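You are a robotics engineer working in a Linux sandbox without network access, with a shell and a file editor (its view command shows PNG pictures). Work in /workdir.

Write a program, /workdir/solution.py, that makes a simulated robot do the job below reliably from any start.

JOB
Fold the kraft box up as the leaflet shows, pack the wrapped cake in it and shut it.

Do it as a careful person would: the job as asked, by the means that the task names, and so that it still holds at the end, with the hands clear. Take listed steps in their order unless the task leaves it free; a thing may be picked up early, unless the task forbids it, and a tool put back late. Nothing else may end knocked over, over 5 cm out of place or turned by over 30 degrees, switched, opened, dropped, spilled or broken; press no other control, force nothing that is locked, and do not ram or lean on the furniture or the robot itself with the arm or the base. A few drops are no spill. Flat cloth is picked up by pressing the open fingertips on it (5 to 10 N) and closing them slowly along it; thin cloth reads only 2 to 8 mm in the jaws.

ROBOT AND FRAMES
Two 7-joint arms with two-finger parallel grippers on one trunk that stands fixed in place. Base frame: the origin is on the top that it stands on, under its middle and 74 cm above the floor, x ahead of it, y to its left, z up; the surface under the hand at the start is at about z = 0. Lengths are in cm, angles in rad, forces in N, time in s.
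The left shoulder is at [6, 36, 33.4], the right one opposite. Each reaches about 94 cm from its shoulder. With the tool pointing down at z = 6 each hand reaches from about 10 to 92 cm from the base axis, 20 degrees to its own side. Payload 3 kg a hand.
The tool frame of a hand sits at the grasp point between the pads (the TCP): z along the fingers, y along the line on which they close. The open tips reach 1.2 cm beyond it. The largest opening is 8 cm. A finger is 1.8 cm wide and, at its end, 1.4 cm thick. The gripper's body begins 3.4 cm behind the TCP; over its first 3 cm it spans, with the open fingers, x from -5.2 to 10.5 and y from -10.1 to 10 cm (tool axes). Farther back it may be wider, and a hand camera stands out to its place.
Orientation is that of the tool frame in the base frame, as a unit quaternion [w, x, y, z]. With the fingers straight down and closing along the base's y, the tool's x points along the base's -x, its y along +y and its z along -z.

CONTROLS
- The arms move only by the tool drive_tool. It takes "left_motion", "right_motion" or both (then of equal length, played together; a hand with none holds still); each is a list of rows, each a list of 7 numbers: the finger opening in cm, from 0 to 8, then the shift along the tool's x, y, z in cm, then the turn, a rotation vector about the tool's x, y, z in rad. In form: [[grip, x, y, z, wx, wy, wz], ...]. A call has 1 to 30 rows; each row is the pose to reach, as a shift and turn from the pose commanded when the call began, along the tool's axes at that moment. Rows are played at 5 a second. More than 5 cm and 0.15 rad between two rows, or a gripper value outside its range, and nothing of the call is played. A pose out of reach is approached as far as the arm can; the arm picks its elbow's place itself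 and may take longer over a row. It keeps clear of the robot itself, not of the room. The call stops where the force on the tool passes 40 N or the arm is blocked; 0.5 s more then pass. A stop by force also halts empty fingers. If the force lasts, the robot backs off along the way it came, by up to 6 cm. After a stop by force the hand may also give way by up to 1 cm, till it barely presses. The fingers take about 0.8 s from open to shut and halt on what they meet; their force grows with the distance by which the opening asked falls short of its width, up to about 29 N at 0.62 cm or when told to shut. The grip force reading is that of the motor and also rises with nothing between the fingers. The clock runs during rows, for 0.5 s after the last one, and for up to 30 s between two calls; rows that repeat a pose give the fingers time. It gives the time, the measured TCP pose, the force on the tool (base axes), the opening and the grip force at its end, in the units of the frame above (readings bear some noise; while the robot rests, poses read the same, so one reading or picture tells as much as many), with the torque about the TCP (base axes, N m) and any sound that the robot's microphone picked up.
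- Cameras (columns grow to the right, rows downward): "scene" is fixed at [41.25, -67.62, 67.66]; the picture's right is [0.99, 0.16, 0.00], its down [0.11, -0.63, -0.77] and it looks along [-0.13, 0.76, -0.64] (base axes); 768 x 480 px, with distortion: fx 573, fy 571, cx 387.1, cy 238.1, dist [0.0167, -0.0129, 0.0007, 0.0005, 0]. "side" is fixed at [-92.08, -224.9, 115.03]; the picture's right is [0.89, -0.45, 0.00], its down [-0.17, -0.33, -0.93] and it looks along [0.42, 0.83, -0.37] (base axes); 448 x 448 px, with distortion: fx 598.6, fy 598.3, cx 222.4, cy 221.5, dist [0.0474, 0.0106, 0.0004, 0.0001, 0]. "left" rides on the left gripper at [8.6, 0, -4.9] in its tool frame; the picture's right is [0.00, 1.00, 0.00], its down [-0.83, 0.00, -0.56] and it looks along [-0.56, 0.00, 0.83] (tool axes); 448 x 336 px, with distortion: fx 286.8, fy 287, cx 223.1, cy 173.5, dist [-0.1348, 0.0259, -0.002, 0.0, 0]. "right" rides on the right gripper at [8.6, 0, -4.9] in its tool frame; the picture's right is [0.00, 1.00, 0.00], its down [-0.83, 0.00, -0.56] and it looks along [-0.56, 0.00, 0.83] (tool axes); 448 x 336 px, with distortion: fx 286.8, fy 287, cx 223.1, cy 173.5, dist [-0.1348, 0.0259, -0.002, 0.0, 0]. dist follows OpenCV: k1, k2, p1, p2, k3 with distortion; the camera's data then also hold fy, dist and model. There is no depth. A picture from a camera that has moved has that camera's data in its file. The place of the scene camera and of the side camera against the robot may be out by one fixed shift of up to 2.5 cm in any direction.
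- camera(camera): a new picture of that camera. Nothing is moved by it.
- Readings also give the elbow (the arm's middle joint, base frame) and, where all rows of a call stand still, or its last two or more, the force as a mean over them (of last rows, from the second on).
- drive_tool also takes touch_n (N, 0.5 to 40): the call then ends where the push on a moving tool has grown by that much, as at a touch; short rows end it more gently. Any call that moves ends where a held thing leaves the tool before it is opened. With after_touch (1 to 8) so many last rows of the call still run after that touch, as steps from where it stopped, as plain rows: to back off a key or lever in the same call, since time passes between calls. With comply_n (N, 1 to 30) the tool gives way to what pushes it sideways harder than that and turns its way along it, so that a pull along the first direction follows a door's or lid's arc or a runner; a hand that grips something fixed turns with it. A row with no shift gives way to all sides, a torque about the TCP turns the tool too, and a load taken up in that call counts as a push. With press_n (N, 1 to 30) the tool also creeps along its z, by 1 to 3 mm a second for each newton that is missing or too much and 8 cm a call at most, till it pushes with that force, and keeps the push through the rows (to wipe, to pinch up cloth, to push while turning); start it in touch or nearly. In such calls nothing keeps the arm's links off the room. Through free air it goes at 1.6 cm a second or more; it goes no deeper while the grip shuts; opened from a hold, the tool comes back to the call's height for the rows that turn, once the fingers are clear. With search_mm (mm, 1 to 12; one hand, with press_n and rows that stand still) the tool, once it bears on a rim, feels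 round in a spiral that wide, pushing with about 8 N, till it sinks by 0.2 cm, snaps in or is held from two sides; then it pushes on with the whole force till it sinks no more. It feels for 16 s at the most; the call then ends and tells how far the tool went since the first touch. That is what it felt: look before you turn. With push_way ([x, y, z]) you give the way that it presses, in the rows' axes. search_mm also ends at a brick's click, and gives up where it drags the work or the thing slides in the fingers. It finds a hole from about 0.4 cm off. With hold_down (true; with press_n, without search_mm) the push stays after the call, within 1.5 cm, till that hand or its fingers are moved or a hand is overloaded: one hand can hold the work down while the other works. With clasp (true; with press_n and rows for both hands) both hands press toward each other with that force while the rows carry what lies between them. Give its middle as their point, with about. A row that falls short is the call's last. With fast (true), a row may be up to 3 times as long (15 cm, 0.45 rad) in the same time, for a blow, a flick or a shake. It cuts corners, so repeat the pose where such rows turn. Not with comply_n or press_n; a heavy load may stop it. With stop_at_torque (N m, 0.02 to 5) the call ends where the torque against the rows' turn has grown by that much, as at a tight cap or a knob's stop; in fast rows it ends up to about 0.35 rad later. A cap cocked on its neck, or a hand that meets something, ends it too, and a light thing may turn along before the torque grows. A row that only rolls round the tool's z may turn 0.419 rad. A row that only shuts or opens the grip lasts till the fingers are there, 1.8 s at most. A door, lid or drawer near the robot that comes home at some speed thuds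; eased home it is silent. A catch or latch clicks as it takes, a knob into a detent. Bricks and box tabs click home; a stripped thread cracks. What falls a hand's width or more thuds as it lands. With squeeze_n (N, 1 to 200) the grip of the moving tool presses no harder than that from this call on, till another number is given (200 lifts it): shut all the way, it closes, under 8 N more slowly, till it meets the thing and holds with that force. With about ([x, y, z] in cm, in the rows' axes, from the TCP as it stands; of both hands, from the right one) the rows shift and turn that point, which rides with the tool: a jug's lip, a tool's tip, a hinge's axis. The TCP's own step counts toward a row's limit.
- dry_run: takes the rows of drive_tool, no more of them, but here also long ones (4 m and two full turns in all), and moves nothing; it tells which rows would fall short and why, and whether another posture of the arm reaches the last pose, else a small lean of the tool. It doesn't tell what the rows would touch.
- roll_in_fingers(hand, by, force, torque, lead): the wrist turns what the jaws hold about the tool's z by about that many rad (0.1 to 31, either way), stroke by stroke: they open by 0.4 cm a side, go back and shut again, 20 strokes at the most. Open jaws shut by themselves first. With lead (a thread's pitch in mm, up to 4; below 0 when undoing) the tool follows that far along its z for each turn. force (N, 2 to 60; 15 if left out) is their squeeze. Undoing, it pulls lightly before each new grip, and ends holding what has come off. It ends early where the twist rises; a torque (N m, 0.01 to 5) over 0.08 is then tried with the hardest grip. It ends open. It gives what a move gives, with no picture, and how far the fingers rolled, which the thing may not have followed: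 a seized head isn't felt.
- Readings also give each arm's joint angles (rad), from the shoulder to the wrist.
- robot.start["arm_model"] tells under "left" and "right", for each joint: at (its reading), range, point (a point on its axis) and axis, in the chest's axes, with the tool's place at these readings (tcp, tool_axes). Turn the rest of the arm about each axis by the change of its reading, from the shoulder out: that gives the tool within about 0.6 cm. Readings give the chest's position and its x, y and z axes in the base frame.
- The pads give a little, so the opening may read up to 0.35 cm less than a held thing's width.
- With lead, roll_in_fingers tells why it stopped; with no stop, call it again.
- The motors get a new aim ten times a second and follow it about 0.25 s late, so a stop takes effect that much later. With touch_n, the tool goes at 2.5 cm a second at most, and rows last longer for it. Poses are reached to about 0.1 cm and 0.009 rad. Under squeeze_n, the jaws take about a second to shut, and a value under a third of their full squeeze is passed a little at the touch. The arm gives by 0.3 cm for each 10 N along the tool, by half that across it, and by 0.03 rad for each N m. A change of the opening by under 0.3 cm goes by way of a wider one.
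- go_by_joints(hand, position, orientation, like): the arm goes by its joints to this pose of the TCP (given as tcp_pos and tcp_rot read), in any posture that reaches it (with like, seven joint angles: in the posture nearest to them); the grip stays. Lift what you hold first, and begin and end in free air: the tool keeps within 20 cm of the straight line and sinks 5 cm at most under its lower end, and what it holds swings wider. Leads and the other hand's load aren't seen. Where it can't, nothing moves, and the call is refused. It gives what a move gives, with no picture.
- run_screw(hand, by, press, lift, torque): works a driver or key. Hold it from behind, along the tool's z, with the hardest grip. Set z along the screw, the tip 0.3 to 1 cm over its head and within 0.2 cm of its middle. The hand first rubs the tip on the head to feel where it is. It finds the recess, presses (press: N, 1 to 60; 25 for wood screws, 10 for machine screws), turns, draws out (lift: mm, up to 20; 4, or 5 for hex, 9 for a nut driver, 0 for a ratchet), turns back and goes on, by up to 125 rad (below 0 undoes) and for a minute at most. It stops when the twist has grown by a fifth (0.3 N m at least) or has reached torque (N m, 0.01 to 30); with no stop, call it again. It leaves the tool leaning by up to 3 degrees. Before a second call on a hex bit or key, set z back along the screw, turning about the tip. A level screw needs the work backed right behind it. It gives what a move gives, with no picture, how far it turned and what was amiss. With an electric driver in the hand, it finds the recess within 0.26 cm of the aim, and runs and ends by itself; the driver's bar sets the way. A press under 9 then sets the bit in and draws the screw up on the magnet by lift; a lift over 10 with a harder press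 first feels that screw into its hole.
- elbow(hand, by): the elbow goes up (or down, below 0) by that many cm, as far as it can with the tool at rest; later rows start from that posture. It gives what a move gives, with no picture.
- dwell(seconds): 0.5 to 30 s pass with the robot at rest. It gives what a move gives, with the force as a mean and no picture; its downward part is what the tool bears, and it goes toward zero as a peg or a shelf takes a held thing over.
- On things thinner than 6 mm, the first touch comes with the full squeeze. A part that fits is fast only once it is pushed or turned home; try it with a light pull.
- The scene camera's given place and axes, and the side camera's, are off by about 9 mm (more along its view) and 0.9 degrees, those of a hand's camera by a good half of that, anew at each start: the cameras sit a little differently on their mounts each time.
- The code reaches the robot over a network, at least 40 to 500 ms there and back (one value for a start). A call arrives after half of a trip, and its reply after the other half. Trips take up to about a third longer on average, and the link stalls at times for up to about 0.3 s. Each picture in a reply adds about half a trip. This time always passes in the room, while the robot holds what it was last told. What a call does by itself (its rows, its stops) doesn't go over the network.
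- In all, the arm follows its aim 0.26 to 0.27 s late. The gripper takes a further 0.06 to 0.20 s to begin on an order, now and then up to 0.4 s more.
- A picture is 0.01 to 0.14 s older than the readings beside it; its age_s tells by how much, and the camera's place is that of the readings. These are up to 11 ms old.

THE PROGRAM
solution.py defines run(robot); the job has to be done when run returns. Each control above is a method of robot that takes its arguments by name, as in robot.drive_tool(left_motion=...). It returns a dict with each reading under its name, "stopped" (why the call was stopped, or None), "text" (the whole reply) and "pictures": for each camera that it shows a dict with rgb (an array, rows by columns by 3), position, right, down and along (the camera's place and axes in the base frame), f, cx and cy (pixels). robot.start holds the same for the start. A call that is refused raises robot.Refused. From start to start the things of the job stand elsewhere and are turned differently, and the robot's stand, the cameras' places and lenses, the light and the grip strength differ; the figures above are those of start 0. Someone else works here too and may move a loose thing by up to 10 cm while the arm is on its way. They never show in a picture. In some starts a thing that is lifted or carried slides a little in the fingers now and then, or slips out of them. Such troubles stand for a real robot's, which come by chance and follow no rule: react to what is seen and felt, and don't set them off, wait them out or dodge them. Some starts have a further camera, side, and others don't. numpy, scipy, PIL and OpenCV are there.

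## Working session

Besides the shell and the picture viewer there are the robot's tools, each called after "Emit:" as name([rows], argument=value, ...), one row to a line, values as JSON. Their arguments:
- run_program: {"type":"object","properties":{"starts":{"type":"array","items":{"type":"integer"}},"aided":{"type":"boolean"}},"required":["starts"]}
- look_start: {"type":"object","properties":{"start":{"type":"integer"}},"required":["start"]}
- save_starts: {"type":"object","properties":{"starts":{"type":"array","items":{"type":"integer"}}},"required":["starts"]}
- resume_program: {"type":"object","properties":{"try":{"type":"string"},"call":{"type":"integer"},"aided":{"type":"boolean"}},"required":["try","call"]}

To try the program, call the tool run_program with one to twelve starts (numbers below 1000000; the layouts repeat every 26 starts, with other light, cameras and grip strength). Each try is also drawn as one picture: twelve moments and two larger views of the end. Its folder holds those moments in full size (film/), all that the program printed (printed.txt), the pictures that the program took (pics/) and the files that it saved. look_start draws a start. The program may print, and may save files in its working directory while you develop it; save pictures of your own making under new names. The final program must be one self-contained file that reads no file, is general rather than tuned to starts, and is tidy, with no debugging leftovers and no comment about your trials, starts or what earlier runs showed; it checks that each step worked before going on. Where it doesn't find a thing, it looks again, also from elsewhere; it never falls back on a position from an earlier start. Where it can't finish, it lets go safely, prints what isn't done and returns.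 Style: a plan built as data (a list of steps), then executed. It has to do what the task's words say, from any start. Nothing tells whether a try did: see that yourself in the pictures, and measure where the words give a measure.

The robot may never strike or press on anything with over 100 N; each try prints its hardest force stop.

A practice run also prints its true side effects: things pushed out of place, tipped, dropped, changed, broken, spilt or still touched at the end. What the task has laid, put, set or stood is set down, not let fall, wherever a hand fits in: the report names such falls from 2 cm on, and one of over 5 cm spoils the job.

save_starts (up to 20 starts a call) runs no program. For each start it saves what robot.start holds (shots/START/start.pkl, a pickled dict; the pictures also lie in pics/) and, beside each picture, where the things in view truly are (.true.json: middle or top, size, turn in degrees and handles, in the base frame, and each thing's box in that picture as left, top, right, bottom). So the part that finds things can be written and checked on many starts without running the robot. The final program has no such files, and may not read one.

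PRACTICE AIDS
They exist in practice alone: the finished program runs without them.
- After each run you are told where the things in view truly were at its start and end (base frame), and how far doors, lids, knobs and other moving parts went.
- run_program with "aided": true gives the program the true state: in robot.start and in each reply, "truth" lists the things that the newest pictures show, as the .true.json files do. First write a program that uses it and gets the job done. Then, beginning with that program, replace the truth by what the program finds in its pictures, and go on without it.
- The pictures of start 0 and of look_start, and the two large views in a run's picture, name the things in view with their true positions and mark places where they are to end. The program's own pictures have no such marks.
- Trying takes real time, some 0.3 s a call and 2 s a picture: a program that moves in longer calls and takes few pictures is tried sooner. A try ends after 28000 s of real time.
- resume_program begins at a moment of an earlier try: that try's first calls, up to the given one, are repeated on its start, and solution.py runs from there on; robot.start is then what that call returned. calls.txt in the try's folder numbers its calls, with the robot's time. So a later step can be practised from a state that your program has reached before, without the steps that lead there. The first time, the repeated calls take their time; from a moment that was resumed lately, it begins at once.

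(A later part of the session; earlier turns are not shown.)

```bash
cd /workdir && cat src/d_plan.py src/e_rig.py
```

```text
# ---------------------------------------------------------------- where and how to work

AMPLE = 2.2


def park_way(hand):
    return vec(32, 48 * SIDE[hand], 36), tool(-UP, -EU), 8


def grasps_in(state):
    """The ways to hold the box: by an upright flap, else by pressing on it."""
    return [(flap, *way) for flap, ways in PINCHES.items() if state.get(flap, 0) > 35 for way in ways] or PRESSES


def key_frames(moves, first):
    """The pairs of hand poses that a fold passes through, the most different first; a parked hand is left out."""
    now, frames = dict(first), []
    for _, paths, _ in moves:
        for ways in zip(*paths.values()):
            now.update(zip(paths, ways))
            frames.append(dict(now))
    marks = np.array([[np.r_[f[r][0], 12 * f[r][1].ravel()] if r in f else np.full(12, 99.0) for r in ('work', 'hold')]
                      for f in frames])
    chosen, far = [], norm(marks - marks[0], axis=-1).max(-1) % 200 + 1e3
    while far.max() > 2.5:
        chosen.append(far.argmax())
        far = np.minimum(far, norm(marks - marks[chosen[-1]], axis=-1).max(-1))
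    return [frames[i] for i in chosen]


class Room:
    """What stands about on the table, and how much room that leaves to the card and the arms (cm)."""

    def __init__(self, tray, cake, leaflet, edges):
        self.tray, self.cake, self.leaflet, self.edges = tray, cake, leaflet, edges
        self.parked = {h: posture(h, *park_way(h)[:2])[2] for h in SIDE}

    def things_gap(self, P):
        d = np.minimum(block_gap(P, self.tray, TRAY), 66 - P[..., 0])
        if self.cake is not None:
            d = np.minimum(d, block_gap(P, self.cake, CAKE))
        if self.leaflet is not None:
            d = np.minimum(d, block_gap(P, self.leaflet, LEAFLET, sloped=True))
        return d

    def on_table(self, places, points):
        x = placed(places, points)[..., 0]
        return np.minimum(x.min(-1) - self.edges[0], self.edges[1] - x.max(-1))

    def card_room(self, places, points):
        room = np.empty(len(places))
        for i in range(0, len(places), 2000):
            P = placed(places[i:i + 2000], points)
            room[i:i + 2000] = np.minimum(self.things_gap(P).min(-1) - 0.5,
                                          body_gap(P[:, points[:, 2] > 0.5]).min(-1, initial=99) - 1)
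        return room

    def arm_room(self, hand, p, R):
        q, spare, S = posture(hand, p, R)
        gap = (np.minimum(body_gap(S, SIDE[hand]), self.things_gap(S)) - RADII)[..., :-2].min(-1)
        return np.minimum(spare, gap), S, q

    def frame_room(self, places, ways):
        """Room for hands whose waypoints are given in the box frame; a hand without one is parked."""
        room, spheres = np.full(len(places), np.inf), dict(self.parked)
        for hand, (p, R, _) in ways.items():
            mine, spheres[hand], _ = self.arm_room(hand, *posed(places, p, R))
            room = np.minimum(room, mine)
        live = room > -1
        left, right = (S[live] if S.ndim == 3 else S for S in spheres.values())
        room[live] = np.minimum(room[live], arm_gap(left, right) - 1)
        return room

    def fold_room(self, places, room, job, worker, least, state):
        """Room for a fold at each place; room is what the card alone has there."""
        hands = {'work': worker, 'hold': OTHER[worker]}
        room = np.minimum(room, self.on_table(places, job['ground']))
        for frame in key_frames(job['moves'], {'hold': grasp_way(state, job['grasp'])} if job['grasp'] else {}):
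            live = np.flatnonzero(room > least)
            if len(live):
                ways = {hands[role]: way for role, way in frame.items()}
                room[live] = np.minimum(room[live], self.frame_room(places[live], ways))
        return room


def shortfall(room):
    return np.maximum(AMPLE - room, 0) ** 2


class Routes:
    """The cheapest ways to slide the card from its place to any other, with changes of grasp."""

    def __init__(self, room, place, state, held):
        self.room, self.place, self.state, self.flat = room, place, state, grasps_in(state) == PRESSES
        self.points = card_points(state)
        self.grasps = list(product(SIDE, grasps_in(state)))
        self.least = min(0.3, self.card_room(place[None])[0] - 0.7)
        steps = np.arange(-4, 41, 2.0) + place[0] % 2, np.arange(-31, 31, 2.0) + (place[1] + 1) % 2
        grid = np.stack(np.meshgrid(*steps, place[2] + rad(np.arange(0, 10 if self.flat else 360, 10)), indexing='ij'), -1)
        self.places = grid.reshape(-1, 3)
        self.start = np.argmin(norm(self.places - place, axis=1))
        self.places[self.start] = place
        n, card = len(self.places), self.card_room(self.places)
        live = np.flatnonzero(card > self.least)
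        index = np.arange(n).reshape(grid.shape[:3])
        a = np.r_[index[1:].ravel(), index[:, 1:].ravel(), index.ravel()]
        b = np.r_[index[:-1].ravel(), index[:, :-1].ravel(), np.roll(index, 1, 2).ravel()]
        rows, columns, costs = [], [], []
        for k, grasp in enumerate(self.grasps, 1):
            arm = np.full(n, -np.inf)
            arm[live] = self.grasp_room(self.places[live], grasp)
            good, cost = arm > 0.3, 0.2 + 0.1 * shortfall(np.maximum(np.minimum(arm, card), -5))
            link, takes = good[a] & good[b], np.flatnonzero(good)
            rows += [k * n + a[link], takes]
            columns += [k * n + b[link], k * n + takes]
            costs += [(cost[a] + cost[b])[link] / 2, 3 + 5 * cost[takes]]
        graph = sparse.csr_matrix((np.concatenate(costs), (np.concatenate(rows), np.concatenate(columns))),
                                  shape=(n * (len(self.grasps) + 1),) * 2)
        first = self.start + (n * (1 + self.grasps.index(held)) if held in self.grasps else 0)
        cost, self.before = dijkstra(graph, False, first, return_predecessors=True)
        self.cost = cost.reshape(-1, n)

    def card_room(self, places):
        ground = np.pad(rect(-3, 3, -3, 9 if self.flat else 3), ((0, 0), (0, 1)))
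        return np.minimum(self.room.card_room(places, self.points), self.room.on_table(places, ground))

    def grasp_room(self, places, grasp):
        way = grasp_way(self.state, grasp[1])
        room = self.room.frame_room(places, {grasp[0]: way})
        return np.minimum(room, self.room.on_table(places, way[0][None]) - 4) if self.flat else room

    def layer(self, grasp):
        return 1 + self.grasps.index(grasp) if grasp else 0

    def legs(self, goal, grasp):
        """The way to a place as a list of (grasp, places), with needless corners cut."""
        n, nodes = len(self.places), [self.layer(grasp) * len(self.places) + goal]
        while self.before[nodes[-1]] >= 0:
            nodes.append(self.before[nodes[-1]])
        return [(self.grasps[k - 1], self.straightened(self.grasps[k - 1], self.places[[i % n for i in run]]))
                for k, run in groupby(nodes[::-1], lambda i: i // n) if k]

    def straightened(self, grasp, places):
        def room(P):
            return np.minimum(self.card_room(P), self.grasp_room(P, grasp))

        places[:, 2] = np.unwrap(places[:, 2])
        had, path, i = np.minimum(room(places), AMPLE), [places[:1]], 0
        while i < len(places) - 1:
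            for j in range(len(places) - 1, i, -1):
                line = np.linspace(places[i], places[j], 2 + int(norm((places[j] - places[i]) * [1, 1, 16]) / 1.5))[1:]
                if j == i + 1 or room(line).min() > had[i:j + 1].min() - 0.2:
                    break
            path.append(line)
            i = j
        return np.concatenate(path)


def choose(routes, jobs, reluctance=1, workers=SIDE):
    """The variant of a fold, the working hand and the place that leave most room for least sliding about."""
    best, room, cards = (np.inf,), routes.room, {}
    for job, worker in product(jobs, workers):
        grasp = (OTHER[worker], job['grasp']) if job['grasp'] else None
        travel = reluctance * routes.cost[routes.layer(grasp)]
        live = np.flatnonzero(travel < best[0])
        key = repr(job['states'])
        if key not in cards:
            cards[key] = room.card_room(routes.places, card_points(*job['states']))
        spare = room.fold_room(routes.places[live], cards[key][live], job, worker, -0.5, routes.state)
        cost = np.where(spare > -0.5, travel[live] + 6 * shortfall(spare), np.inf)
        if len(live) and cost.min() < best[0]:
            i = cost.argmin()
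            best = cost[i], job, worker, grasp, live[i], spare[i]
    if len(best) == 1:
        raise Failed('there is no place with room for it')
    _, job, worker, grasp, goal, spare = best
    return job, worker, routes.legs(goal, grasp), routes.places[goal], spare


# ---------------------------------------------------------------- driving the robot

class Rig:
    """The robot's controls, with absolute waypoints in the base frame."""

    def __init__(self, robot):
        self.robot, self.last, self.clicks = robot, robot.start, 0
        self.aim = {hand: self.measured(hand) for hand in SIDE}

    def call(self, control, **arguments):
        reply = getattr(self.robot, control)(**arguments)
        if 'left_tcp_pos' in reply:
            self.last = reply
        self.clicks += str(reply.get('heard', '')).count('click')
        DEBUG.reply(reply)
        return reply

    def reading(self, hand, name):
        return np.array(self.last[f'{hand}_{name}'], float)

    def measured(self, hand):
        R = Rotation.from_quat(np.roll(self.reading(hand, 'tcp_rot'), -1)).as_matrix()
        return self.reading(hand, 'tcp_pos'), R, float(np.clip(self.reading(hand, 'gripper_width'), 0, 8))

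    def spheres(self, hand):
        return forward(hand, self.reading(hand, 'joint angles')[None])[2][0]

    def resync(self, hand):
        """Count further moves from where the hand really is."""
        self.aim[hand] = *self.measured(hand)[:2], self.aim[hand][2]

    def play(self, paths, step=4.0, **options):
        """Move hands through waypoints; tells whether they came to the end."""
        rows, at = {hand: [] for hand in paths}, {hand: self.aim[hand] for hand in paths}
        for ways in zip(*paths.values()):
            to = dict(zip(paths, ways))
            turns = {h: rotvec(at[h][1].T @ to[h][1]) for h in paths}
            n = max(1, *(int(np.ceil(max(norm(to[h][0] - at[h][0]) / step, norm(turns[h]) / 0.14) - 1e-6)) for h in paths))
            for h in paths:
                (p, R, g), (q, _, G) = at[h], to[h]
                rows[h] += [(p + (q - p) * k, R @ turn(turns[h] * k), g + (G - g) * k) for k in np.arange(1, n + 1) / n]
            at = to
        done = 0
        while done < len(rows[h]):
            motions, part = {}, {hand: rows[hand][done:done + 30] for hand in paths}
            for hand in paths:
                p0, R0, _ = self.aim[hand]
                motions[hand + '_motion'] = [np.r_[np.clip(g, 0, 8), R0.T @ (p - p0), rotvec(R0.T @ R)].tolist()
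                                             for p, R, g in part[hand]]
            reply = self.call('drive_tool', **motions, **options)
            self.aim.update({hand: part[hand][-1] for hand in paths})
            if not reply['stopped'] and 'out of reach' not in reply['text']:
                done += 30
                continue
            for hand in paths:
                self.resync(hand)
            slipped = re.search(r'row (\d+).*left the tool', reply['stopped'] or '')
            if not slipped:
                return False
            rest = {hand: rows[hand][done + int(slipped[1]) - 1:] for hand in paths}
            return self.play(rest, step, **options)
        return True

    def go(self, paths, **options):
        if not self.play(paths, **options):
            raise Failed('a hand was stopped on its way')

    def settle(self, hand, way):
        """Reach a waypoint in free air as exactly as the readings allow."""
        for _ in range(3):
            self.resync(hand)
            self.go({hand: [way, way]})
            miss = abs(self.measured(hand)[0] - way[0])
            if miss.max() < 0.05 and miss[2] < 0.025:
                break
        self.resync(hand)

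    def jump(self, hand, q):
        """Go to a posture by the joints; if that is refused, lead the tool along the same way."""
        now = self.reading(hand, 'joint angles')
        p, R, _ = forward(hand, np.linspace(now, q, 3 + int(norm(q - now) / 0.2))[1:])
        try:
            reply = self.call('go_by_joints', hand=hand, position=p[-1].tolist(), like=q.tolist(),
                              orientation=np.roll(Rotation.from_matrix(R[-1]).as_quat(), 1).tolist())
        except self.robot.Refused as e:
            DEBUG.log('   jump refused', str(e)[:150])
            return self.go({hand: [(*pose, self.aim[hand][2]) for pose in zip(p, R)]})
        self.resync(hand)
        if reply['stopped']:
            raise Failed('an arm was stopped on its way')
```

```bash
cd /workdir && cat src/g_run.py src/x_dev.py t_a.py mk2.py show.sh last.sh feas.py feas2.py
```

```text
class Job:
    """The state of the work: the box's place and creases, and which hand holds it how."""

    def __init__(self, robot):
        self.rig = Rig(robot)
        self.state, self.held = {}, None
        self.room = self.place = None
        self.random = np.random.default_rng(0)

    def world(self, way, place=None):
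        return *posed(self.place if place is None else place, *way[:2]), way[2]

    # ---- free moves

    def path_room(self, hand, corners):
        """Room along straight runs in joint space."""
        q = np.concatenate([np.linspace(a, b, 3 + int(norm(b - a) / 0.12)) for a, b in zip(corners, corners[1:])])
        p, R, S = forward(hand, q)
        other = self.rig.spheres(OTHER[hand])
        card = cKDTree(placed(self.place, card_points(self.state))).query(S)[0]
        gap = np.minimum.reduce([body_gap(S, SIDE[hand]), self.room.things_gap(S), card - 0.5, S[..., 2]]) - RADII
        return np.minimum(gap[:, :-2].min(-1), arm_gap(S, other))

    def travel(self, hand, way):
        """Bring a free hand to a waypoint in the base frame, clear of everything."""
        start, goal = self.rig.measured(hand), way
        q0, q1 = self.rig.reading(hand, 'joint angles'), posture(hand, *goal[:2])[0]

        def stop(p, R):
            q, spare, _ = posture(hand, p, R)
            return [(p, R, q)] if spare > 0 else None

        def detour():
            share = self.random.random()
            p, R, _ = forward(hand, (q0 + share * (q1 - q0))[None] * [1, 1, 0, 1, 1, 1, 1])
            return stop(p[0] + self.random.normal(0, 7, 3) + 9 * UP, R[0])

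        rise, drop = (stop(p + 8 * UP - 5 * R[:, 2], R) for p, R, _ in (start, goal))
        options = [[], rise, drop, rise and drop and rise + drop]
        options += [detour() for _ in range(20)] + [(rise or []) + (detour() or []) + (drop or []) for _ in range(40)]
        best = -np.inf, None
        for stops in (o for o in options if o is not None):
            room = self.path_room(hand, [q0, *(s[2] for s in stops), q1])
            score = room.min() - min(2.5, room[0], room[-1])
            if score > best[0]:
                best = score, stops
            if score > -0.3:
                break
        DEBUG.log('   travel', hand, 'stops', len(best[1]), 'score %.1f' % best[0])
        for q in [*(s[2] for s in best[1]), q1]:
            self.rig.jump(hand, q)
        if abs(self.rig.aim[hand][2] - way[2]) > 0.01:
            self.rig.go({hand: [way]})

    def park(self, hand):
        way = park_way(hand)
        if norm(self.rig.measured(hand)[0] - way[0]) > 1:
            self.travel(hand, (*way[:2], self.rig.aim[hand][2]))

    # ---- holding and sliding the box

    def press(self, hand, way, force, stay=True):
        self.rig.go({hand: [shifted(way, 0.7 * UP)]})
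        self.rig.resync(hand)
        self.rig.play({hand: [shifted(way, -0.4 * UP)]}, step=0.2, touch_n=4)
        self.bear(hand, force, stay, 1)

    def bear(self, hand, force, stay=True, rows=8):
        down = (self.rig.aim[hand][1].T @ -UP).tolist()
        self.rig.play({hand: [self.rig.aim[hand]] * rows}, press_n=force, push_way=down, hold_down=stay)
        self.rig.resync(hand)

    def pinch_path(self, grasp):
        """The waypoints from a free flap to the flap as it is held; the first has the jaws at a slant that they can take."""
        flap, held = grasp[0], while_held(self.state, grasp[0])
        free = {name: self.state.get(name, 0) for name in held}
        slope = sum(free.values())
        near = {**free, flap: free[flap] + np.clip(slope, 62, 105) - slope}
        path = [pinch_way({n: near[n] + k * (held[n] - near[n]) for n in held}, *grasp) for k in np.linspace(0, 1, 5)]
        return [self.world(way) for way in [(pinch_way(free, *grasp)[0], *path[0][1:]), *path]]

    def take(self, hand, grasp):
        if grasp in PRESSES:
            way = self.world(press_way(*grasp))
            self.travel(hand, shifted(way, 7 * UP))
            self.press(hand, way, 7, stay=False)
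        else:
            first, *path = self.pinch_path(grasp)
            self.travel(hand, backed(first, 7, 5))
            self.rig.go({hand: [shifted(first, 0, 5)]})
            self.rig.go({hand: [first]}, squeeze_n=4)
            DEBUG.state(self, 'take1', hand)
            self.rig.go({hand: path}, step=1)
            self.rig.settle(hand, path[-1])
            self.rig.go({hand: path[-1:]}, squeeze_n=200)
            DEBUG.state(self, 'take3', hand)
        self.held = hand, grasp

    def release(self):
        if self.held:
            (hand, grasp), self.held = self.held, None
            if grasp not in PRESSES:
                path = self.pinch_path(grasp)[:0:-1]
                self.rig.go({hand: path + [shifted(path[-1], 0, 4)] * 3})
            self.rig.go({hand: [backed(self.rig.aim[hand], 8)]})

    def slide(self, legs):
        for (hand, grasp), places in legs:
            if self.held != (hand, grasp):
                self.release()
                self.park(OTHER[hand])
                self.find_box()
                self.take(hand, grasp)
            if len(places) > 1:
                self.park(OTHER[hand])
                p, R, opening = self.rig.aim[hand]
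                Z = yawed(self.place[2]).T
                way = Z @ (p - self.place * [1, 1, 0]), Z @ R, opening
                if grasp in PRESSES:
                    path = [self.world(way, self.place + 1.15 * (place - self.place)) for place in places[1:]]
                    self.rig.go({hand: path}, step=0.8, press_n=7, push_way=(R.T @ -UP).tolist())
                    self.rig.resync(hand)
                else:
                    self.rig.go({hand: [self.world(way, place) for place in places[1:]]})
                    if abs(self.rig.reading(hand, 'joint angles')[2]) > 0.15:
                        self.rig.call('elbow', hand=hand, by=12)
                self.place = places[-1]
            DEBUG.state(self, 'slid')
            if grasp in PRESSES:
                self.release()
                return

    # ---- folds

    def arrange(self, build, choices, workers=SIDE):
        """Slide the box to where a fold can be done, and take the hold that it needs."""
        for n in range(5):
            self.find_box()
            jobs = variants(build, self.state, *choices)
            job, worker, legs, _, spare = choose(Routes(self.room, self.place, self.state, self.held), jobs, 1 + 3 * n, workers)
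            DEBUG.log('==', build.__name__, worker, job['choice'], 'spare %.1f' % spare,
                      [(g, (p[-1] * [1, 1, 57.3]).round()) for g, p in legs])
            self.slide(legs)
            if not job['grasp']:
                self.release()
            if not any(len(places) > 1 for _, places in legs):
                break
        if not job['grasp']:
            for hand in SIDE:
                self.park(hand)
        elif not any('work' in paths for _, paths, _ in job['moves']):
            self.park(worker)
        return job, worker

    def pack(self, *_):
        def grip(along, flip):
            return *posed(self.room.cake, vec(0, flip * along, 0.4 + CAKE_GRIP), tool(-UP, flip * EV)), 8

        cake, self.room.cake = self.room.cake, None
        tray, self.room.tray = self.room.tray, vec(999, 0, 0)
        self.room.cake, ways = cake, []
        for hand, along, flip in product(SIDE, (0, 1.5, -1.5), BOTH):
            way = grip(along, flip)
            self.room.cake = None
            room = min(self.room.frame_room(np.zeros((1, 3)), {hand: shifted(way, up * UP)})[0] for up in (0, 10))
            self.room.cake = cake
            ways.append((min(room, 2) - 0.3 * abs(along), hand, along, flip))
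        self.room.tray = tray
        score, hand, along, flip = max(ways)
        DEBUG.log('cake', score, hand, along, flip)
        job, _ = self.arrange(lower_cake, ([along], BOTH), [hand])
        way = grip(along, flip)
        self.travel(hand, shifted(way, 10 * UP))
        DEBUG.look(self, hand)
        self.rig.go({hand: [way]})
        self.rig.go({hand: [shifted(way, 0, 0)]}, squeeze_n=14)
        DEBUG.state(self, 'cake', hand)
        self.rig.go({hand: [shifted(way, 16 * UP, 0)]}, step=2)
        DEBUG.state(self, 'lifted', hand)
        self.room.cake = None
        self.execute(job, hand)

    def perform(self, build, *choices):
        if build is lower_cake:
            return self.pack()
        self.execute(*self.arrange(build, choices))

    def execute(self, job, worker):
        hands = {'work': worker, 'hold': OTHER[worker]}
        for kind, paths, options in job['moves']:
            paths = {hands[role]: [self.world(way) for way in path] for role, path in paths.items()}
            self.act(kind, paths, **options)
            DEBUG.state(self, kind, next(iter(paths), worker))
        self.state = {**self.state, **job['after']}
        DEBUG.look(self)

    def act(self, kind, paths, seconds=0, force=0, step=4.0):
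        hand, path = next(iter(paths.items()), (None, None))
        if kind == 'enter':
            self.travel(hand, path[0])
            DEBUG.look(self, hand)
        elif kind == 'go':
            self.rig.go(paths, step=step)
        elif kind == 'settle':
            for way in path:
                self.rig.settle(hand, way)
        elif kind == 'press':
            self.press(hand, path[0], 27)
        elif kind == 'bear':
            self.bear(hand, force, False)
        elif kind == 'lift':
            self.rig.go({hand: [shifted(self.rig.aim[hand], 2.5 * UP)] * 2})
            self.rig.resync(hand)
        elif kind == 'pinch':
            self.rig.go({hand: [shifted(path[0], 0, self.rig.aim[hand][2])]}, step=1)
            self.rig.go(paths, squeeze_n=force)
        elif kind == 'touch':
            self.rig.play(paths, step=0.25, touch_n=force)
        elif kind == 'open':
            self.rig.resync(hand)
            self.rig.go({hand: [shifted(self.rig.aim[hand], 0.05 * UP, path[0][2])]}, squeeze_n=200)
        elif kind == 'click':
            before = self.rig.clicks
            self.rig.play(paths, step=0.15, touch_n=16)
            self.rig.resync(hand)
            if self.rig.clicks == before:
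                raise Failed('the tabs did not click')
        elif kind == 'wait':
            self.rig.call('dwell', seconds=seconds)


TUCK_HOLDS = PINCHES['tuck']
PLAN = [
    *[(lift_flap, ('tuck', 'front'), (-4, 0, 4), BOTH, (0, 50, -50), BOTH, (10, 25))] * 2,
    (raise_walls, TUCK_HOLDS, (-3.5, 3.5), BOTH),
    *[(turn_ear, TUCK_HOLDS, ('front', 'back'), BOTH, BOTH)] * 4,
    *[(roll_side, TUCK_HOLDS, BOTH, BOTH)] * 2,
    *[(fold_wing, TUCK_HOLDS, BOTH, BOTH)] * 2,
    (lower_cake, (0,), BOTH),
    (shut_lid, TUCK_HOLDS, BOTH)]


import builtins, pickle
SHORT={'front wall':'F','back wall':'B','left front ear':'lfe','right front ear':'rfe','left back ear':'lbe','right back ear':'rbe','left outer wall':'lo','left wall top':'lt','left inner wall':'li','right outer wall':'ro','right wall top':'rt','right inner wall':'ri','lid':'L','left lid wing':'lw','right lid wing':'rw','tuck flap':'T'}
class Debug:
    def __init__(s): s.f=None; s.T={}; s.fresh={}; s.n=0; s.pics=True
    def log(s,*a):
        if s.f is None: s.f=open('log.txt','w')
        builtins.print(*a,file=s.f,flush=True)
    def reply(s,r,count=1):
        s.n+=count
        tr=r.get('truth') or []
        s.fresh={x['name']:x for x in (tr['things'] if isinstance(tr,dict) else tr)}; s.T.update(s.fresh)
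        for l in r.get('text','').split('\n'):
            if l and 'as much as was asked' not in l and not l.startswith(('left_','right_','chest','time_s','right joints','left joints','truth','picture','stops so','hardest press','taken')): s.log('   !!',l[:200])
    def angles(s): return ' '.join('%s=%.0f'%(SHORT[n[10:]],x['now']) for n,x in sorted(s.fresh.items()) if n[10:] in SHORT and abs(x['now'])>0.7)
    def state(s,job,tag,h=None):
        h=h or (job.held[0] if job.held else 'left'); Z=yawed(job.place[2]).T; g=job.rig
        b=s.fresh.get('kraft box')
        s.log('%3d %-6s'%(s.n,tag),h[0],(Z@(g.measured(h)[0]-job.place*[1,1,0])).round(1),'F',(Z@g.reading(h,'contact_force')).round(0),'g=%.2f'%g.measured(h)[2],'|',s.angles(),('box %s %s t%s'%(b['centre'],b.get('yaw'),b.get('tilt')) if b else ''),'t=%.0f'%g.last['time_s'],'q3',*['%.2f'%g.reading(k,'joint angles')[2] for k in SIDE],'gap %.1f'%arm_gap(*[posture(k,*g.measured(k)[:2])[2] for k in SIDE]))
    def look(s,job,h=None):
        if s.pics:
            for c in ([h] if h else ['scene']): job.rig.call('camera',camera=c)
            if not h: s.log('  ALL',' '.join('%s=%.0f'%(SHORT[n[10:]],x['now']) for n,x in sorted(s.T.items()) if n[10:] in SHORT and abs(x['now'])>0.7))
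DEBUG=Debug()
def true_place(T):
    t=T['kraft box']; c=vec(*t['centre'][:2],0); yaw=rad(t['yaw']); best=0
    for n,at in (('lid',None),('tuck flap',None),('back wall',(0,HALF_V)),('front wall',(0,-HALF_V))):
        x=T.get('kraft box '+n)
        if x and at is None and abs(x['pivot'][2]-0.1)<0.06 and n in [k[10:] for k in DEBUG.fresh]:
            d=vec(*x['pivot'])-c
            if norm(d)>best: best=norm(d); y2=np.arctan2(d[1],d[0])-np.pi/2
    if best and abs(wrap(y2-yaw))<0.02: yaw=y2
    return c+yaw*UP
NAME={'F':'front','B':'back','L':'lid','T':'tuck',**{a+b:(n,s) for a,s in (('l',-1),('r',1)) for b,n in (('fe','front ear'),('be','back ear'),('w','wing'),('o','outer'),('t','top'),('i','inner'))}}
def truth_find_box(self):
    for n,x in DEBUG.T.items():
        if n[10:] in SHORT and not self.held:
            k=NAME[SHORT[n[10:]]]
            if abs(x['now'])>4 or k in self.state: self.state[k]=round(x['now'])
    if self.held and self.state: return
    for c in ('scene','side','left','right'):
        if 'kraft box' in DEBUG.fresh: break
        try: self.rig.call('camera',camera=c)
        except self.rig.robot.Refused: pass
    if 'kraft box' in DEBUG.fresh:
        p=true_place(DEBUG.T); DEBUG.log('   find_box',(p*[1,1,57.3]).round(1),None if self.place is None else (self.place*[1,1,57.3]).round(1)); self.place=p
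    else: DEBUG.log('   find_box: not in view')
def truth_room(job):
    T=DEBUG.T; pl=lambda t:vec(t['centre'][0],t['centre'][1],rad(t['yaw'])); b=pl(T['kraft box']); c=pl(T['wrapped cake'])
    if abs(wrap(b[2]+np.pi/2))<1.2: return Room(c,c,pl(T['box leaflet']),(-6,70))
    return Room(c,c,vec(b[0]-44,b[1],rad(90)),(-42,35 if b[0]>18 else 29 if b[0]<10 else 31))
import base64
Job.find_box=truth_find_box
def run(robot):
    DEBUG.reply(robot.start,0); job=Job(robot); first=0
    if CK:
        job.place,job.state,job.held,job.rig.aim,room=pickle.loads(base64.b64decode(CK[0])); DEBUG.n,first=CK[1:]
        job.room=Room.__new__(Room); job.room.__dict__.update(room)
        DEBUG.state(job,'resume')
    else: job.room=truth_room(job); job.find_box()
    try:
        for k,step in list(enumerate(PLAN))[first:]:
            job.perform(*step)
            pickle.dump((job.place,job.state,job.held,job.rig.aim,job.room.__dict__),open('ck_%d.pkl'%DEBUG.n,'wb'))
            DEBUG.log('CK',DEBUG.n,'next',k+1)
    except Failed as e: DEBUG.log('FAILED',e); DEBUG.look(job)
import sys,glob,base64
# mk2.py main.py [checkpoint.pkl [first step]]
s=''.join(open(f).read() for f in sorted(glob.glob('src/[a-x]_*.py')))+'\n'
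a=sys.argv[2:]
s+='CK=%r\n'%((base64.b64encode(open(a[0],'rb').read()).decode(),int(a[0].split('ck_')[1][:-4]),int(a[1])) if a else None,)
s+=open(sys.argv[1]).read()
open('solution.py','w').write(s); compile(s,'solution.py','exec')
#!/bin/bash
# compact log of the newest run: show.sh [sed range]
./last.sh 230 | grep -v 'travel\|find_box\|enter\|settle\|take2\|take3\| wait ' | sed 's/ q3.*//; s/ t=[0-9]*//; s/ 0.1\]/]/; s/ t0$//; s/  */ /g; s/\([0-9]\)\.\([] ]\)/\1\2/g' | python3 -c "
import sys,re
last={};box=None
for l in sys.stdin:
    l=l.rstrip()
    if '|' in l:
        a,b=l.split('|',1); bx=b[b.index('box'):] if 'box' in b else box
        d=dict(re.findall(r'(\w+)=(-?\d+)',b)); ch=' '.join(k+'='+v for k,v in d.items() if abs(int(v)-int(last.get(k,0)))>1)
        for k,v in d.items():
            if abs(int(v)-int(last.get(k,0)))>1: last[k]=v
        l=a+'| '+ch+(' '+bx if bx!=box else ''); box=bx
    print(l)
" | sed -n "${1:-1,200}p"
#!/bin/bash
# prints the logs of the newest run
n=$(ls runs | sed 's/_.*//' | sort -n | tail -1); for d in runs/${n}_*; do echo "== $d"; sed 's/np.float64(\([-0-9.]*\))/\1/g' $d/log.txt | cut -c1-${1:-190}; tail -n 8 $d/printed.txt | cut -c1-200; done
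import sys,time,pickle
exec(''.join(open(f'src/{f}.py').read() for f in('a_geo','b_arm','c_ops','d_plan')))
s=open('src/g_run.py').read(); exec(s[s.index('TUCK_HOLDS ='):])
L=pickle.load(open('lay.pkl','rb'))
def pl(t): return vec(t[0][0],t[0][1],rad(t[2]))
def room_of(s):
    l=L[s]; b=pl(l['kraft box']); c=pl(l['wrapped cake'])
    if 'box leaflet' in l: lf=pl(l['box leaflet']); e=(-6,70)
    else: lf=vec(b[0]-44,b[1],rad(90)); e=(-42,{10:29,8:35,15:35,20:35}.get(s,31))
    return Room(c,c,lf,e),b
if __name__=='__main__':
  N=int(sys.argv[1])
  for s in map(int,sys.argv[2:]):
    room,place=room_of(s); state={}; held=None; print('==',s,place[:2],np.degrees(place[2]).round())
    for b,*ch in PLAN[:N]:
        t=time.time(); r=Routes(room,place,state,held); t1=time.time(); jobs=variants(b,state,*ch); name=b.__name__
        try: job,w,legs,place,spare=choose(r,jobs)
        except Failed: print(name,'NONE',np.isfinite(r.cost[0]).sum()); job=jobs[0]; state={**state,**job['after']}; held=None; continue
        print('%-10s %-5s %s spare %.1f'%(name,w,np.r_[place[:2],np.degrees(wrap(place[2]))].round(),spare),job['choice'],[(g[0][0]+str(g[1][0])[0],*g[1][1:],len(p)) for g,p in legs],'%.0f+%.0fs'%(t1-t,time.time()-t1),flush=True)
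        state={**state,**job['after']}; held=(OTHER[w],job['grasp']) if job['grasp'] else None
# feas2.py ck first : offline chain from a checkpoint
from feas import *
place,state,held,aim,rd=pickle.load(open(sys.argv[1],'rb')); room=Room.__new__(Room); room.__dict__.update(rd)
for b,*ch in PLAN[int(sys.argv[2]):]:
    t=time.time(); r=Routes(room,place,state,held); jobs=variants(b,state,*ch); name=b.__name__
    try: job,w,legs,place,spare=choose(r,jobs)
    except Failed: print(name,'NONE'); job=jobs[0]; state={**state,**job['after']}; held=None; continue
    print('%-10s %-5s %s spare %.1f'%(name,w,np.r_[place[:2],np.degrees(wrap(place[2]))].round(),spare),job['choice'],[(g[0][0],g[1][1:],len(p)) for g,p in legs],'%.0fs'%(time.time()-t),flush=True)
    state={**state,**job['after']}; held=(OTHER[w],job['grasp']) if job['grasp'] else None
```

```bash
cd /workdir && python3 mk2.py t_a.py runs/046_start13/ck_152.pkl 7 && ls runs | tail -5
```

```text
045_start13
046_start13
047_start13
048_start13
049_start13
```

Emit:
resume_program(try="046_start13", call=152, aided=true)

```text
start 13: the program ran to its end; ended at 467 s after 54 calls; force stops 0; side effects: kraft flap is still touched; picture: runs/050_start13/film.png
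truly, at the start (base frame, cm): kraft box middle [13.1, -14.9, 0.1], turned -96.0 degrees; wrapped cake middle [20.2, -59.1, 2.7], turned -130.0 degrees; kraft box inside top [13.5, -14.9, 0.2], turned -96.0 degrees; box leaflet middle [57.1, -17.8, 13.3], turned -106.0 degrees; kraft box tuck flap middle [41.5, -17.7, 0.1], turned to -0.0 degrees (shut 90.0, open 0.0); kraft box left lid wing middle [33.4, -6.4, 0.1], turned to 0.0 degrees (shut 90.0, open 0.0); kraft box lid middle [32.3, -16.8, 0.1], turned to -0.0 degrees (shut 90.0, open 0.0); red t-shirt middle [9.0, -89.3, 1.1]; kraft box right lid wing middle [31.3, -27.2, 0.1], turned to 0.0 degrees (shut 90.0, open 0.0); kraft box left back ear middle [23.7, -4.8, 0.1], turned to 0.0 degrees (shut 90.0, open 0.0); kraft box back wall middle [22.7, -15.8, 0.1], turned to -0.0 degrees (shut 90.0, open 0.0); cake tray middle [20.2, -59.1, 0.6], turned -130.0 degrees; yellow t-shirt middle [30.0, -89.3, 1.1]; kraft box right back ear middle [21.4, -26.8, 0.1], turned to 0.0 degrees (shut 90.0, open 0.0)
truly, at the end (base frame, cm): kraft box middle [37.2, 1.6, 0.1], turned -24.0 degrees; wrapped cake middle [20.2, -59.1, 2.7], turned -130.0 degrees; kraft box inside top [37.3, 2.0, 0.2], turned -24.0 degrees; kraft box tuck flap middle [44.7, 18.6, 15.1], turned to 52.5 degrees (shut 90.0, open 0.0); kraft box left inner wall middle [23.5, 7.7, 9.1], turned to 1.4 degrees (shut 90.0, open 0.0); kraft box lid middle [42.1, 12.8, 9.6], turned to -63.0 degrees (shut 90.0, open 0.0); kraft box left lid wing middle [32.8, 17.4, 8.8], turned to -18.4 degrees (shut 90.0, open 0.0); kraft box left wall top middle [24.7, 7.2, 5.6], turned to 20.8 degrees (shut 90.0, open 0.0); kraft box left outer wall middle [27.1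, 6.1, 2.7], turned to 46.7 degrees (shut 90.0, open 0.0); kraft box left back ear middle [30.7, 8.5, 3.7], turned to 83.2 degrees (shut 90.0, open 0.0); kraft box right lid wing middle [51.8, 8.9, 9.0], turned to -16.6 degrees (shut 90.0, open 0.0); kraft box left front ear middle [27.7, 1.8, 3.8], turned to 82.2 degrees (shut 90.0, open 0.0); kraft box back wall middle [39.8, 7.5, 3.7], turned to 85.5 degrees (shut 90.0, open 0.0); kraft box right back ear middle [46.3, 1.6, 3.8], turned to 89.5 degrees (shut 90.0, open 0.0); kraft box right wall top middle [44.8, -1.8, 7.4], turned to 87.5 degrees (shut 90.0, open 0.0); kraft box front wall middle [34.5, -4.2, 3.7], turned to 84.4 degrees (shut 90.0, open 0.0)
truly, parts that move: kraft box tuck flap turns from 90 (shut) to 0 (open) degrees: -0 at the start, -0 to 74 on the way, 52.5 at the end; kraft box left lid wing turns from 90 (shut) to 0 (open) degrees: 0 at the start, -40.5 to 0.2 on the way, -18.4 at the end; kraft box lid turns from 90 (shut) to 0 (open) degrees: -0 at the start, -138.7 to 6.6 on the way, -63 at the end; kraft box right lid wing turns from 90 (shut) to 0 (open) degrees: 0 at the start, -36.5 to 0.5 on the way, -16.6 at the end; kraft box left back ear turns from 90 (shut) to 0 (open) degrees: 0 at the start, -5.4 to 140.3 on the way, 83.2 at the end; kraft box back wall turns from 90 (shut) to 0 (open) degrees: -0 at the start, -0 to 142.2 on the way, 85.5 at the end; kraft box right back ear turns from 90 (shut) to 0 (open) degrees: 0 at the start, -5.4 to 140.3 on the way, 89.5 at the end; kraft box front wall turns from 90 (shut) to 0 (open) degrees: 57.3 at the start, 57.1 to 153.8 on the way, 84.4 at the end
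```

```bash
cd /workdir && ./show.sh
```

```text
== runs/050_start13
152 resume l [-4.3 20 12.5] F [0 1 0] g=0.21 | B=88 F=89 lbe=81 lfe=81 lw=-19 L=-84 rbe=81 rfe=81 rw=-17 T=64 box [37.5, 18.1, 0.2] -14.0
== roll_side right ((-1, 25, 1), 1, 1) spare 2.4 [(('left', ('tuck', -1, 25, 1)), array([ 34., 24., -64]))]
155 slid l [-4.2 19.8 12.6] F [-1 0 1] g=0.21 | B=77 L=-72 box [32.2, 23.6,] -64.0
== roll_side right ((-1, 25, 1), 1, 1) spare 2.4 [(('left', ('tuck', -1, 25, 1)), array([ 34., 24., -64]))]
155 slid l [-4.2 19.8 12.6] F [-1 0 1] g=0.21 | 
156 go l [-7.4 18.3 17.5] F [-0 -0 1] g=0.21 | B=81 li=2 lo=6 lt=2 L=-63 T=56 box [32.5, 24.2, 2.4] -64.0 t11
163 go r [18.2 0 4.6] F [-1 -0 0] g=7.95 | ro=-2 box [32.5, 24.3, 2.3] -64.0 t10
164 go r [16.6 -0 9.7] F [ 1 1 -1] g=7.95 | B=83 ri=8 ro=24 rt=8 box [32.7, 23.8, 0.9] -64.0 t1
165 go r [14.1 -0.1 11.9] F [ 1 0 -1] g=7.96 | F=86 ro=39 T=54 box [32.8, 24.0, 0.5] -64.0 t1
166 go r [11.6 -0 13.5] F [2 0 0] g=7.01 | rbe=84 rfe=84 ro=56 box [33.0, 24.1, 0.3] -64.0 t2
167 go r [ 8.5 -0 13.9] F [0 0 0] g=6.02 | F=84 rbe=87 rfe=87 ri=6 ro=74 rt=6 T=52 box [32.9, 24.1, 0.2] -64.0 t1
168 go r [ 5.6 -0 13.3] F [ 1 -1 0] g=4.96 | L=-61 rbe=90 rfe=90 ro=90 rt=8 box [32.9, 24.2,] -65.0
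169 go r [ 3.6 -0 11.8] F [1 1 0] g=4.01 | ri=14 rt=40 box [32.8, 24.3,] -65.0
171 go r [23.5 -0.1 7.9] F [ 0 0 -0] g=6.98 | rbe=82 rfe=82 ri=1 ro=46 rt=19 box [33.0, 24.1,] -64.0
172 go r [19 -0 8.3] F [-0 1 1] g=6.98 | ro=52
173 go r [15.5 -0.1 9.1] F [ 0 1 -0] g=6.98 | rbe=86 rfe=86 ro=69 rt=21
174 go r [12.6 -0.1 8.8] F [1 0 0] g=6.98 | rbe=88 rfe=88 ri=3 ro=83 rt=25
175 go r [9.2 0 8.6] F [ 0 0 -1] g=5.52 | rbe=90 rfe=90 ri=8 ro=90 rt=34 box [32.9, 24.2,] -65.0
176 go r [7.5 0.1 7.4] F [-1 0 1] g=5.24 | ri=11 rt=77 box [32.9, 24.1,] -64.0
177 go r [7.1 0 5.9] F [-1 1 1] g=4.46 | ri=35 rt=87
178 go r [7.5 0.1 4.7] F [1 0 0] g=2.85 | ri=60 rt=90 box [33.2, 23.9,] -64.0
179 go r [7.9 0 4.4] F [-0 0 1] g=1.61 | B=86 ri=78 box [33.2, 24.1,] -64.0
180 go r [ 8.3 -0 4.5] F [ 0 -2 0] g=0.86 | ri=103 rt=73 box [33.2, 23.9,] -64.0
 !! heard: click, click
181 click r [8.3 0.1 4 ] F [-1 1 2] g=0.65 | ri=92 rt=88 box [33.2, 24.0,] -64.0
182 go r [ 8.5 -0.2 13.4] F [ 0 -0 -0] g=2.96 |  box [33.2, 24.1,] -64.0
183 go l [-4.2 19.9 12.5] F [ 0 -0 2] g=0.21 | L=-82 T=64 box [33.1, 24.1,] -64.0
 ALL B=86 F=84 lbe=81 lfe=81 li=2 lw=-19 lt=2 L=-82 rbe=90 rfe=90 ri=92 rw=-17 ro=90 rt=88 T=64
CK 184 next 8
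== roll_side right ((-1, 25, 1), -1, -1) spare 1.2 [(('left', ('tuck', -1, 25, 1)), array([ 38., 2., -24]))]
 !! left hand out of reach, approached as far as the arm can: row 1
187 slid l [-4.3 19.8 12.5] F [ 1 0 -0] g=0.21 |  box [37.3, 1.8,] -24.0
== roll_side right ((-1, 25, 1), -1, -1) spare 1.2 [(('left', ('tuck', -1, 25, 1)), array([ 38., 2., -24]))]
187 slid l [-4.3 19.8 12.5] F [ 1 0 -0] g=0.21 | 
188 go l [-1.1 18.2 19 ] F [-0 -0 0] g=0.21 | L=-66 T=53 box [37.5, 1.9, 1.9] -24.0 t11
 jump refused it found no way there; nothing moved
196 go r [-18.2 0 4.7] F [-1 -1 -1] g=7.99 | lo=-1 box [37.5, 1.9, 1.9] -24.0 t10
197 go r [-16.6 0.1 9.8] F [ 0 -1 -0] g=7.99 | li=7 lo=28 lt=7 T=55 box [37.0, 1.6, 0.5] -24.0
198 go r [-14.1 0.1 11.9] F [ 0 -1 -1] g=7.99 | lo=42 box [37.2, 1.7, 0.2] -24.0 t1
199 go r [-11.6 0 13.5] F [-0 -0 0] g=7.13 | lbe=85 lfe=84 lo=58
200 go r [-8.7 -0 14 ] F [ 0 -1 -0] g=5.97 | lbe=88 lfe=88 lo=76 L=-64 T=53
201 go r [-5.7 0 13.4] F [ 0 -0 1] g=5.00 | lbe=90 lfe=90 li=9 lo=90 lt=11 box [37.3, 1.7,] -24.0
202 go r [-3.6 -0 11.9] F [-1 -1 1] g=4.12 | li=14 lt=41 box [37.6, 1.6,] -23.0
 !! right hand out of reach, approached as far as the arm can: row 8 (row 8: the arm would meet the other arm; short by 0.6 cm and 0.0 rad)
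FAILED a hand was stopped on its way
 ALL B=86 F=84 lbe=83 lfe=82 li=1 lw=-18 lo=47 lt=21 L=-63 rbe=90 rfe=90 ri=92 rw=-17 ro=90 rt=88 T=52
```

View /workdir/runs/050_start13/film.png

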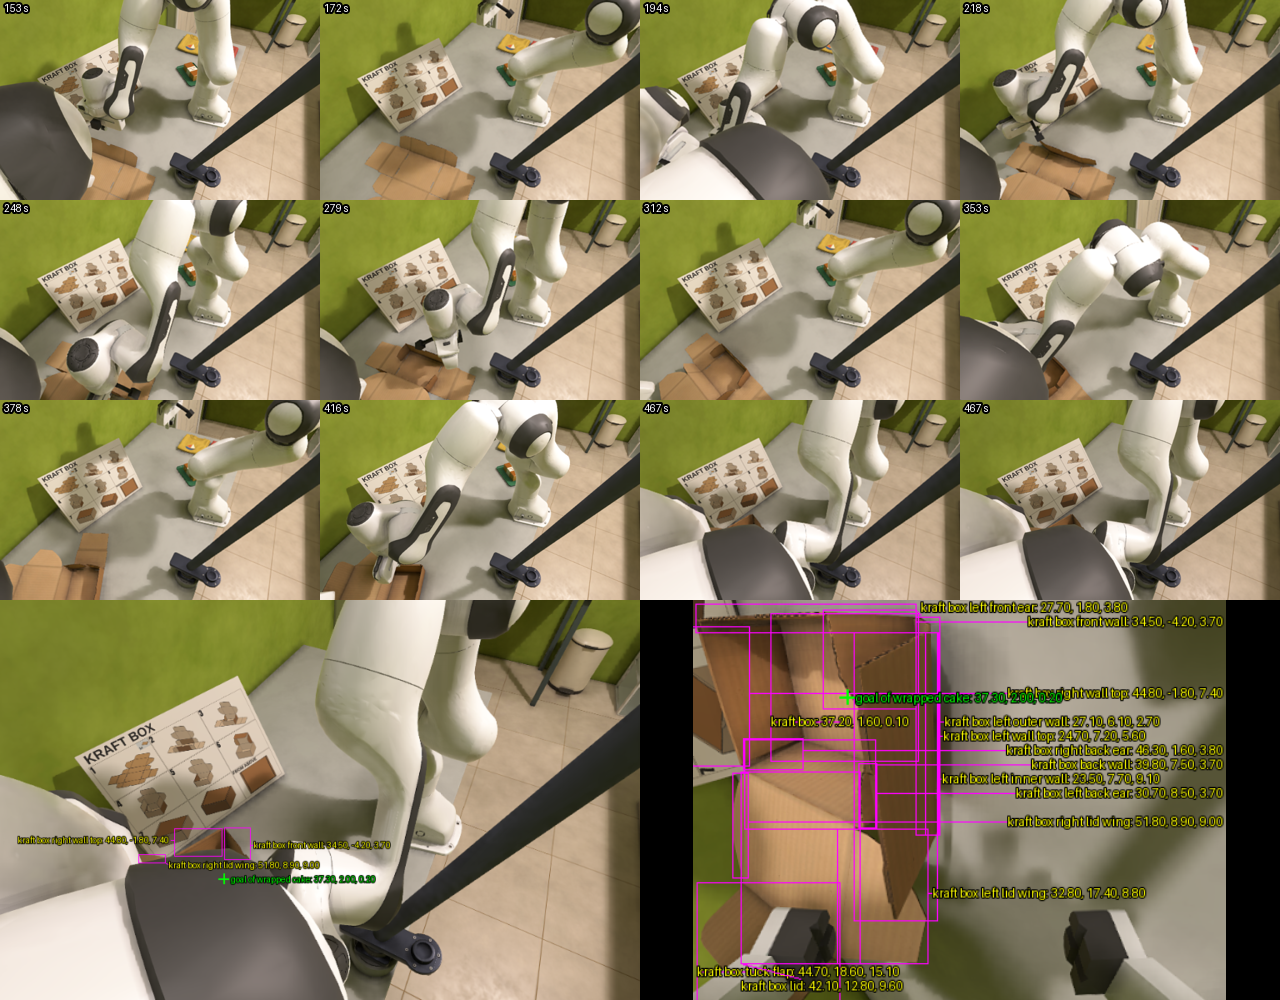

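```bash
cd /workdir && ./last.sh 260 | sed 's/|.* t=/ t=/' | tail -32; tail -30 runs/050_start13/calls.txt | cut -c1-220; ls runs/050_start13
```

```text
177 go     r [7.1 0.  5.9] F [-1.  1.  1.] g=4.46  t=407 q3 0.15 -0.09 gap 11.4
178 go     r [7.5 0.1 4.7] F [1. 0. 0.] g=2.85  t=408 q3 0.15 -0.27 gap 11.6
179 go     r [7.9 0.  4.4] F [-0.  0.  1.] g=1.61  t=409 q3 0.15 -0.40 gap 11.3
180 go     r [ 8.3 -0.   4.5] F [ 0. -2.  0.] g=0.86  t=411 q3 0.15 -0.37 gap 12.2
   !! heard: click, click
181 click  r [8.3 0.1 4. ] F [-1.  1.  2.] g=0.65  t=413 q3 0.15 -0.36 gap 12.3
182 go     r [ 8.5 -0.2 13.4] F [ 0. -0. -0.] g=2.96  t=415 q3 0.15 -0.44 gap 9.2
183 go     l [-4.2 19.9 12.5] F [ 0. -0.  2.] g=0.21  t=416 q3 0.14 -0.44 gap 11.3
  ALL B=86 F=84 lbe=81 lfe=81 li=2 lw=-19 lt=2 L=-82 rbe=90 rfe=90 ri=92 rw=-17 ro=90 rt=88 T=64
CK 184 next 8
== roll_side right ((-1, 25, 1), -1, -1) spare 1.2 [(('left', ('tuck', -1, 25, 1)), array([ 38.,   2., -24.]))]
   travel right stops 0 score 1.6
   !! left hand out of reach, approached as far as the arm can: row 1
187 slid   l [-4.3 19.8 12.5] F [ 1.  0. -0.] g=0.21  t=435 q3 0.42 0.00 gap 52.0
== roll_side right ((-1, 25, 1), -1, -1) spare 1.2 [(('left', ('tuck', -1, 25, 1)), array([ 38.,   2., -24.]))]
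187 slid   l [-4.3 19.8 12.5] F [ 1.  0. -0.] g=0.21  t=435 q3 0.42 0.00 gap 52.0
188 go     l [-1.1 18.2 19. ] F [-0. -0.  0.] g=0.21  t=443 q3 0.53 0.00 gap 48.8
   travel right stops 1 score 0.0
   jump refused it found no way there; nothing moved
192 enter  r [-23.6  -0.   12. ] F [-0.  1. -0.] g=7.99  t=450 q3 0.53 0.18 gap 8.9
195 settle r [-21.7   0.    7.7] F [-1.  0.  0.] g=7.99  t=453 q3 0.53 0.10 gap 8.7
196 go     r [-18.2   0.    4.7] F [-1. -1. -1.] g=7.99  t=455 q3 0.53 0.06 gap 7.1
197 go     r [-16.6   0.1   9.8] F [ 0. -1. -0.] g=7.99  t=457 q3 0.46 0.07 gap 4.7
198 go     r [-14.1   0.1  11.9] F [ 0. -1. -1.] g=7.99  t=458 q3 0.46 0.07 gap 5.8
199 go     r [-11.6   0.   13.5] F [-0. -0.  0.] g=7.13  t=459 q3 0.46 0.06 gap 5.9
200 go     r [-8.7 -0.  14. ] F [ 0. -1. -0.] g=5.97  t=460 q3 0.46 0.03 gap 5.3
201 go     r [-5.7  0.  13.4] F [ 0. -0.  1.] g=5.00  t=461 q3 0.46 0.00 gap 4.7
202 go     r [-3.6 -0.  11.9] F [-1. -1.  1.] g=4.12  t=462 q3 0.46 -0.03 gap 4.8
203 wait   r [-3.6 -0.  11.9] F [-1. -1.  0.] g=4.05  t=465 q3 0.46 -0.03 gap 4.9
   !! right hand out of reach, approached as far as the arm can: row 8 (row 8: the arm would meet the other arm; short by 0.6 cm and 0.0 rad)
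FAILED a hand was stopped on its way
  ALL B=86 F=84 lbe=83 lfe=82 li=1 lw=-18 lo=47 lt=21 L=-63 rbe=90 rfe=90 ri=92 rw=-17 ro=90 rt=88 T=52
176 405.7 s drive_tool
177 406.8 s drive_tool
178 407.9 s drive_tool
179 409.4 s drive_tool
180 410.8 s drive_tool
181 413.3 s drive_tool
182 414.9 s drive_tool
183 415.9 s drive_tool
184 416.0 s camera
185 429.8 s go_by_joints
186 433.8 s drive_tool
187 434.7 s elbow
188 443.2 s drive_tool
189 446.7 s go_by_joints
190 448.9 s drive_tool
191 450.1 s drive_tool
192 450.2 s camera
193 451.4 s drive_tool
194 452.4 s drive_tool
195 453.4 s drive_tool
196 454.9 s drive_tool
197 456.8 s drive_tool
198 458.0 s drive_tool
199 459.0 s drive_tool
200 460.2 s drive_tool
201 461.3 s drive_tool
202 462.3 s drive_tool
203 464.9 s dwell
204 467.1 s drive_tool
205 467.1 s camera
calls.txt
ck_184.pkl
film
film.png
log.txt
pics
printed.txt
solution.py
```

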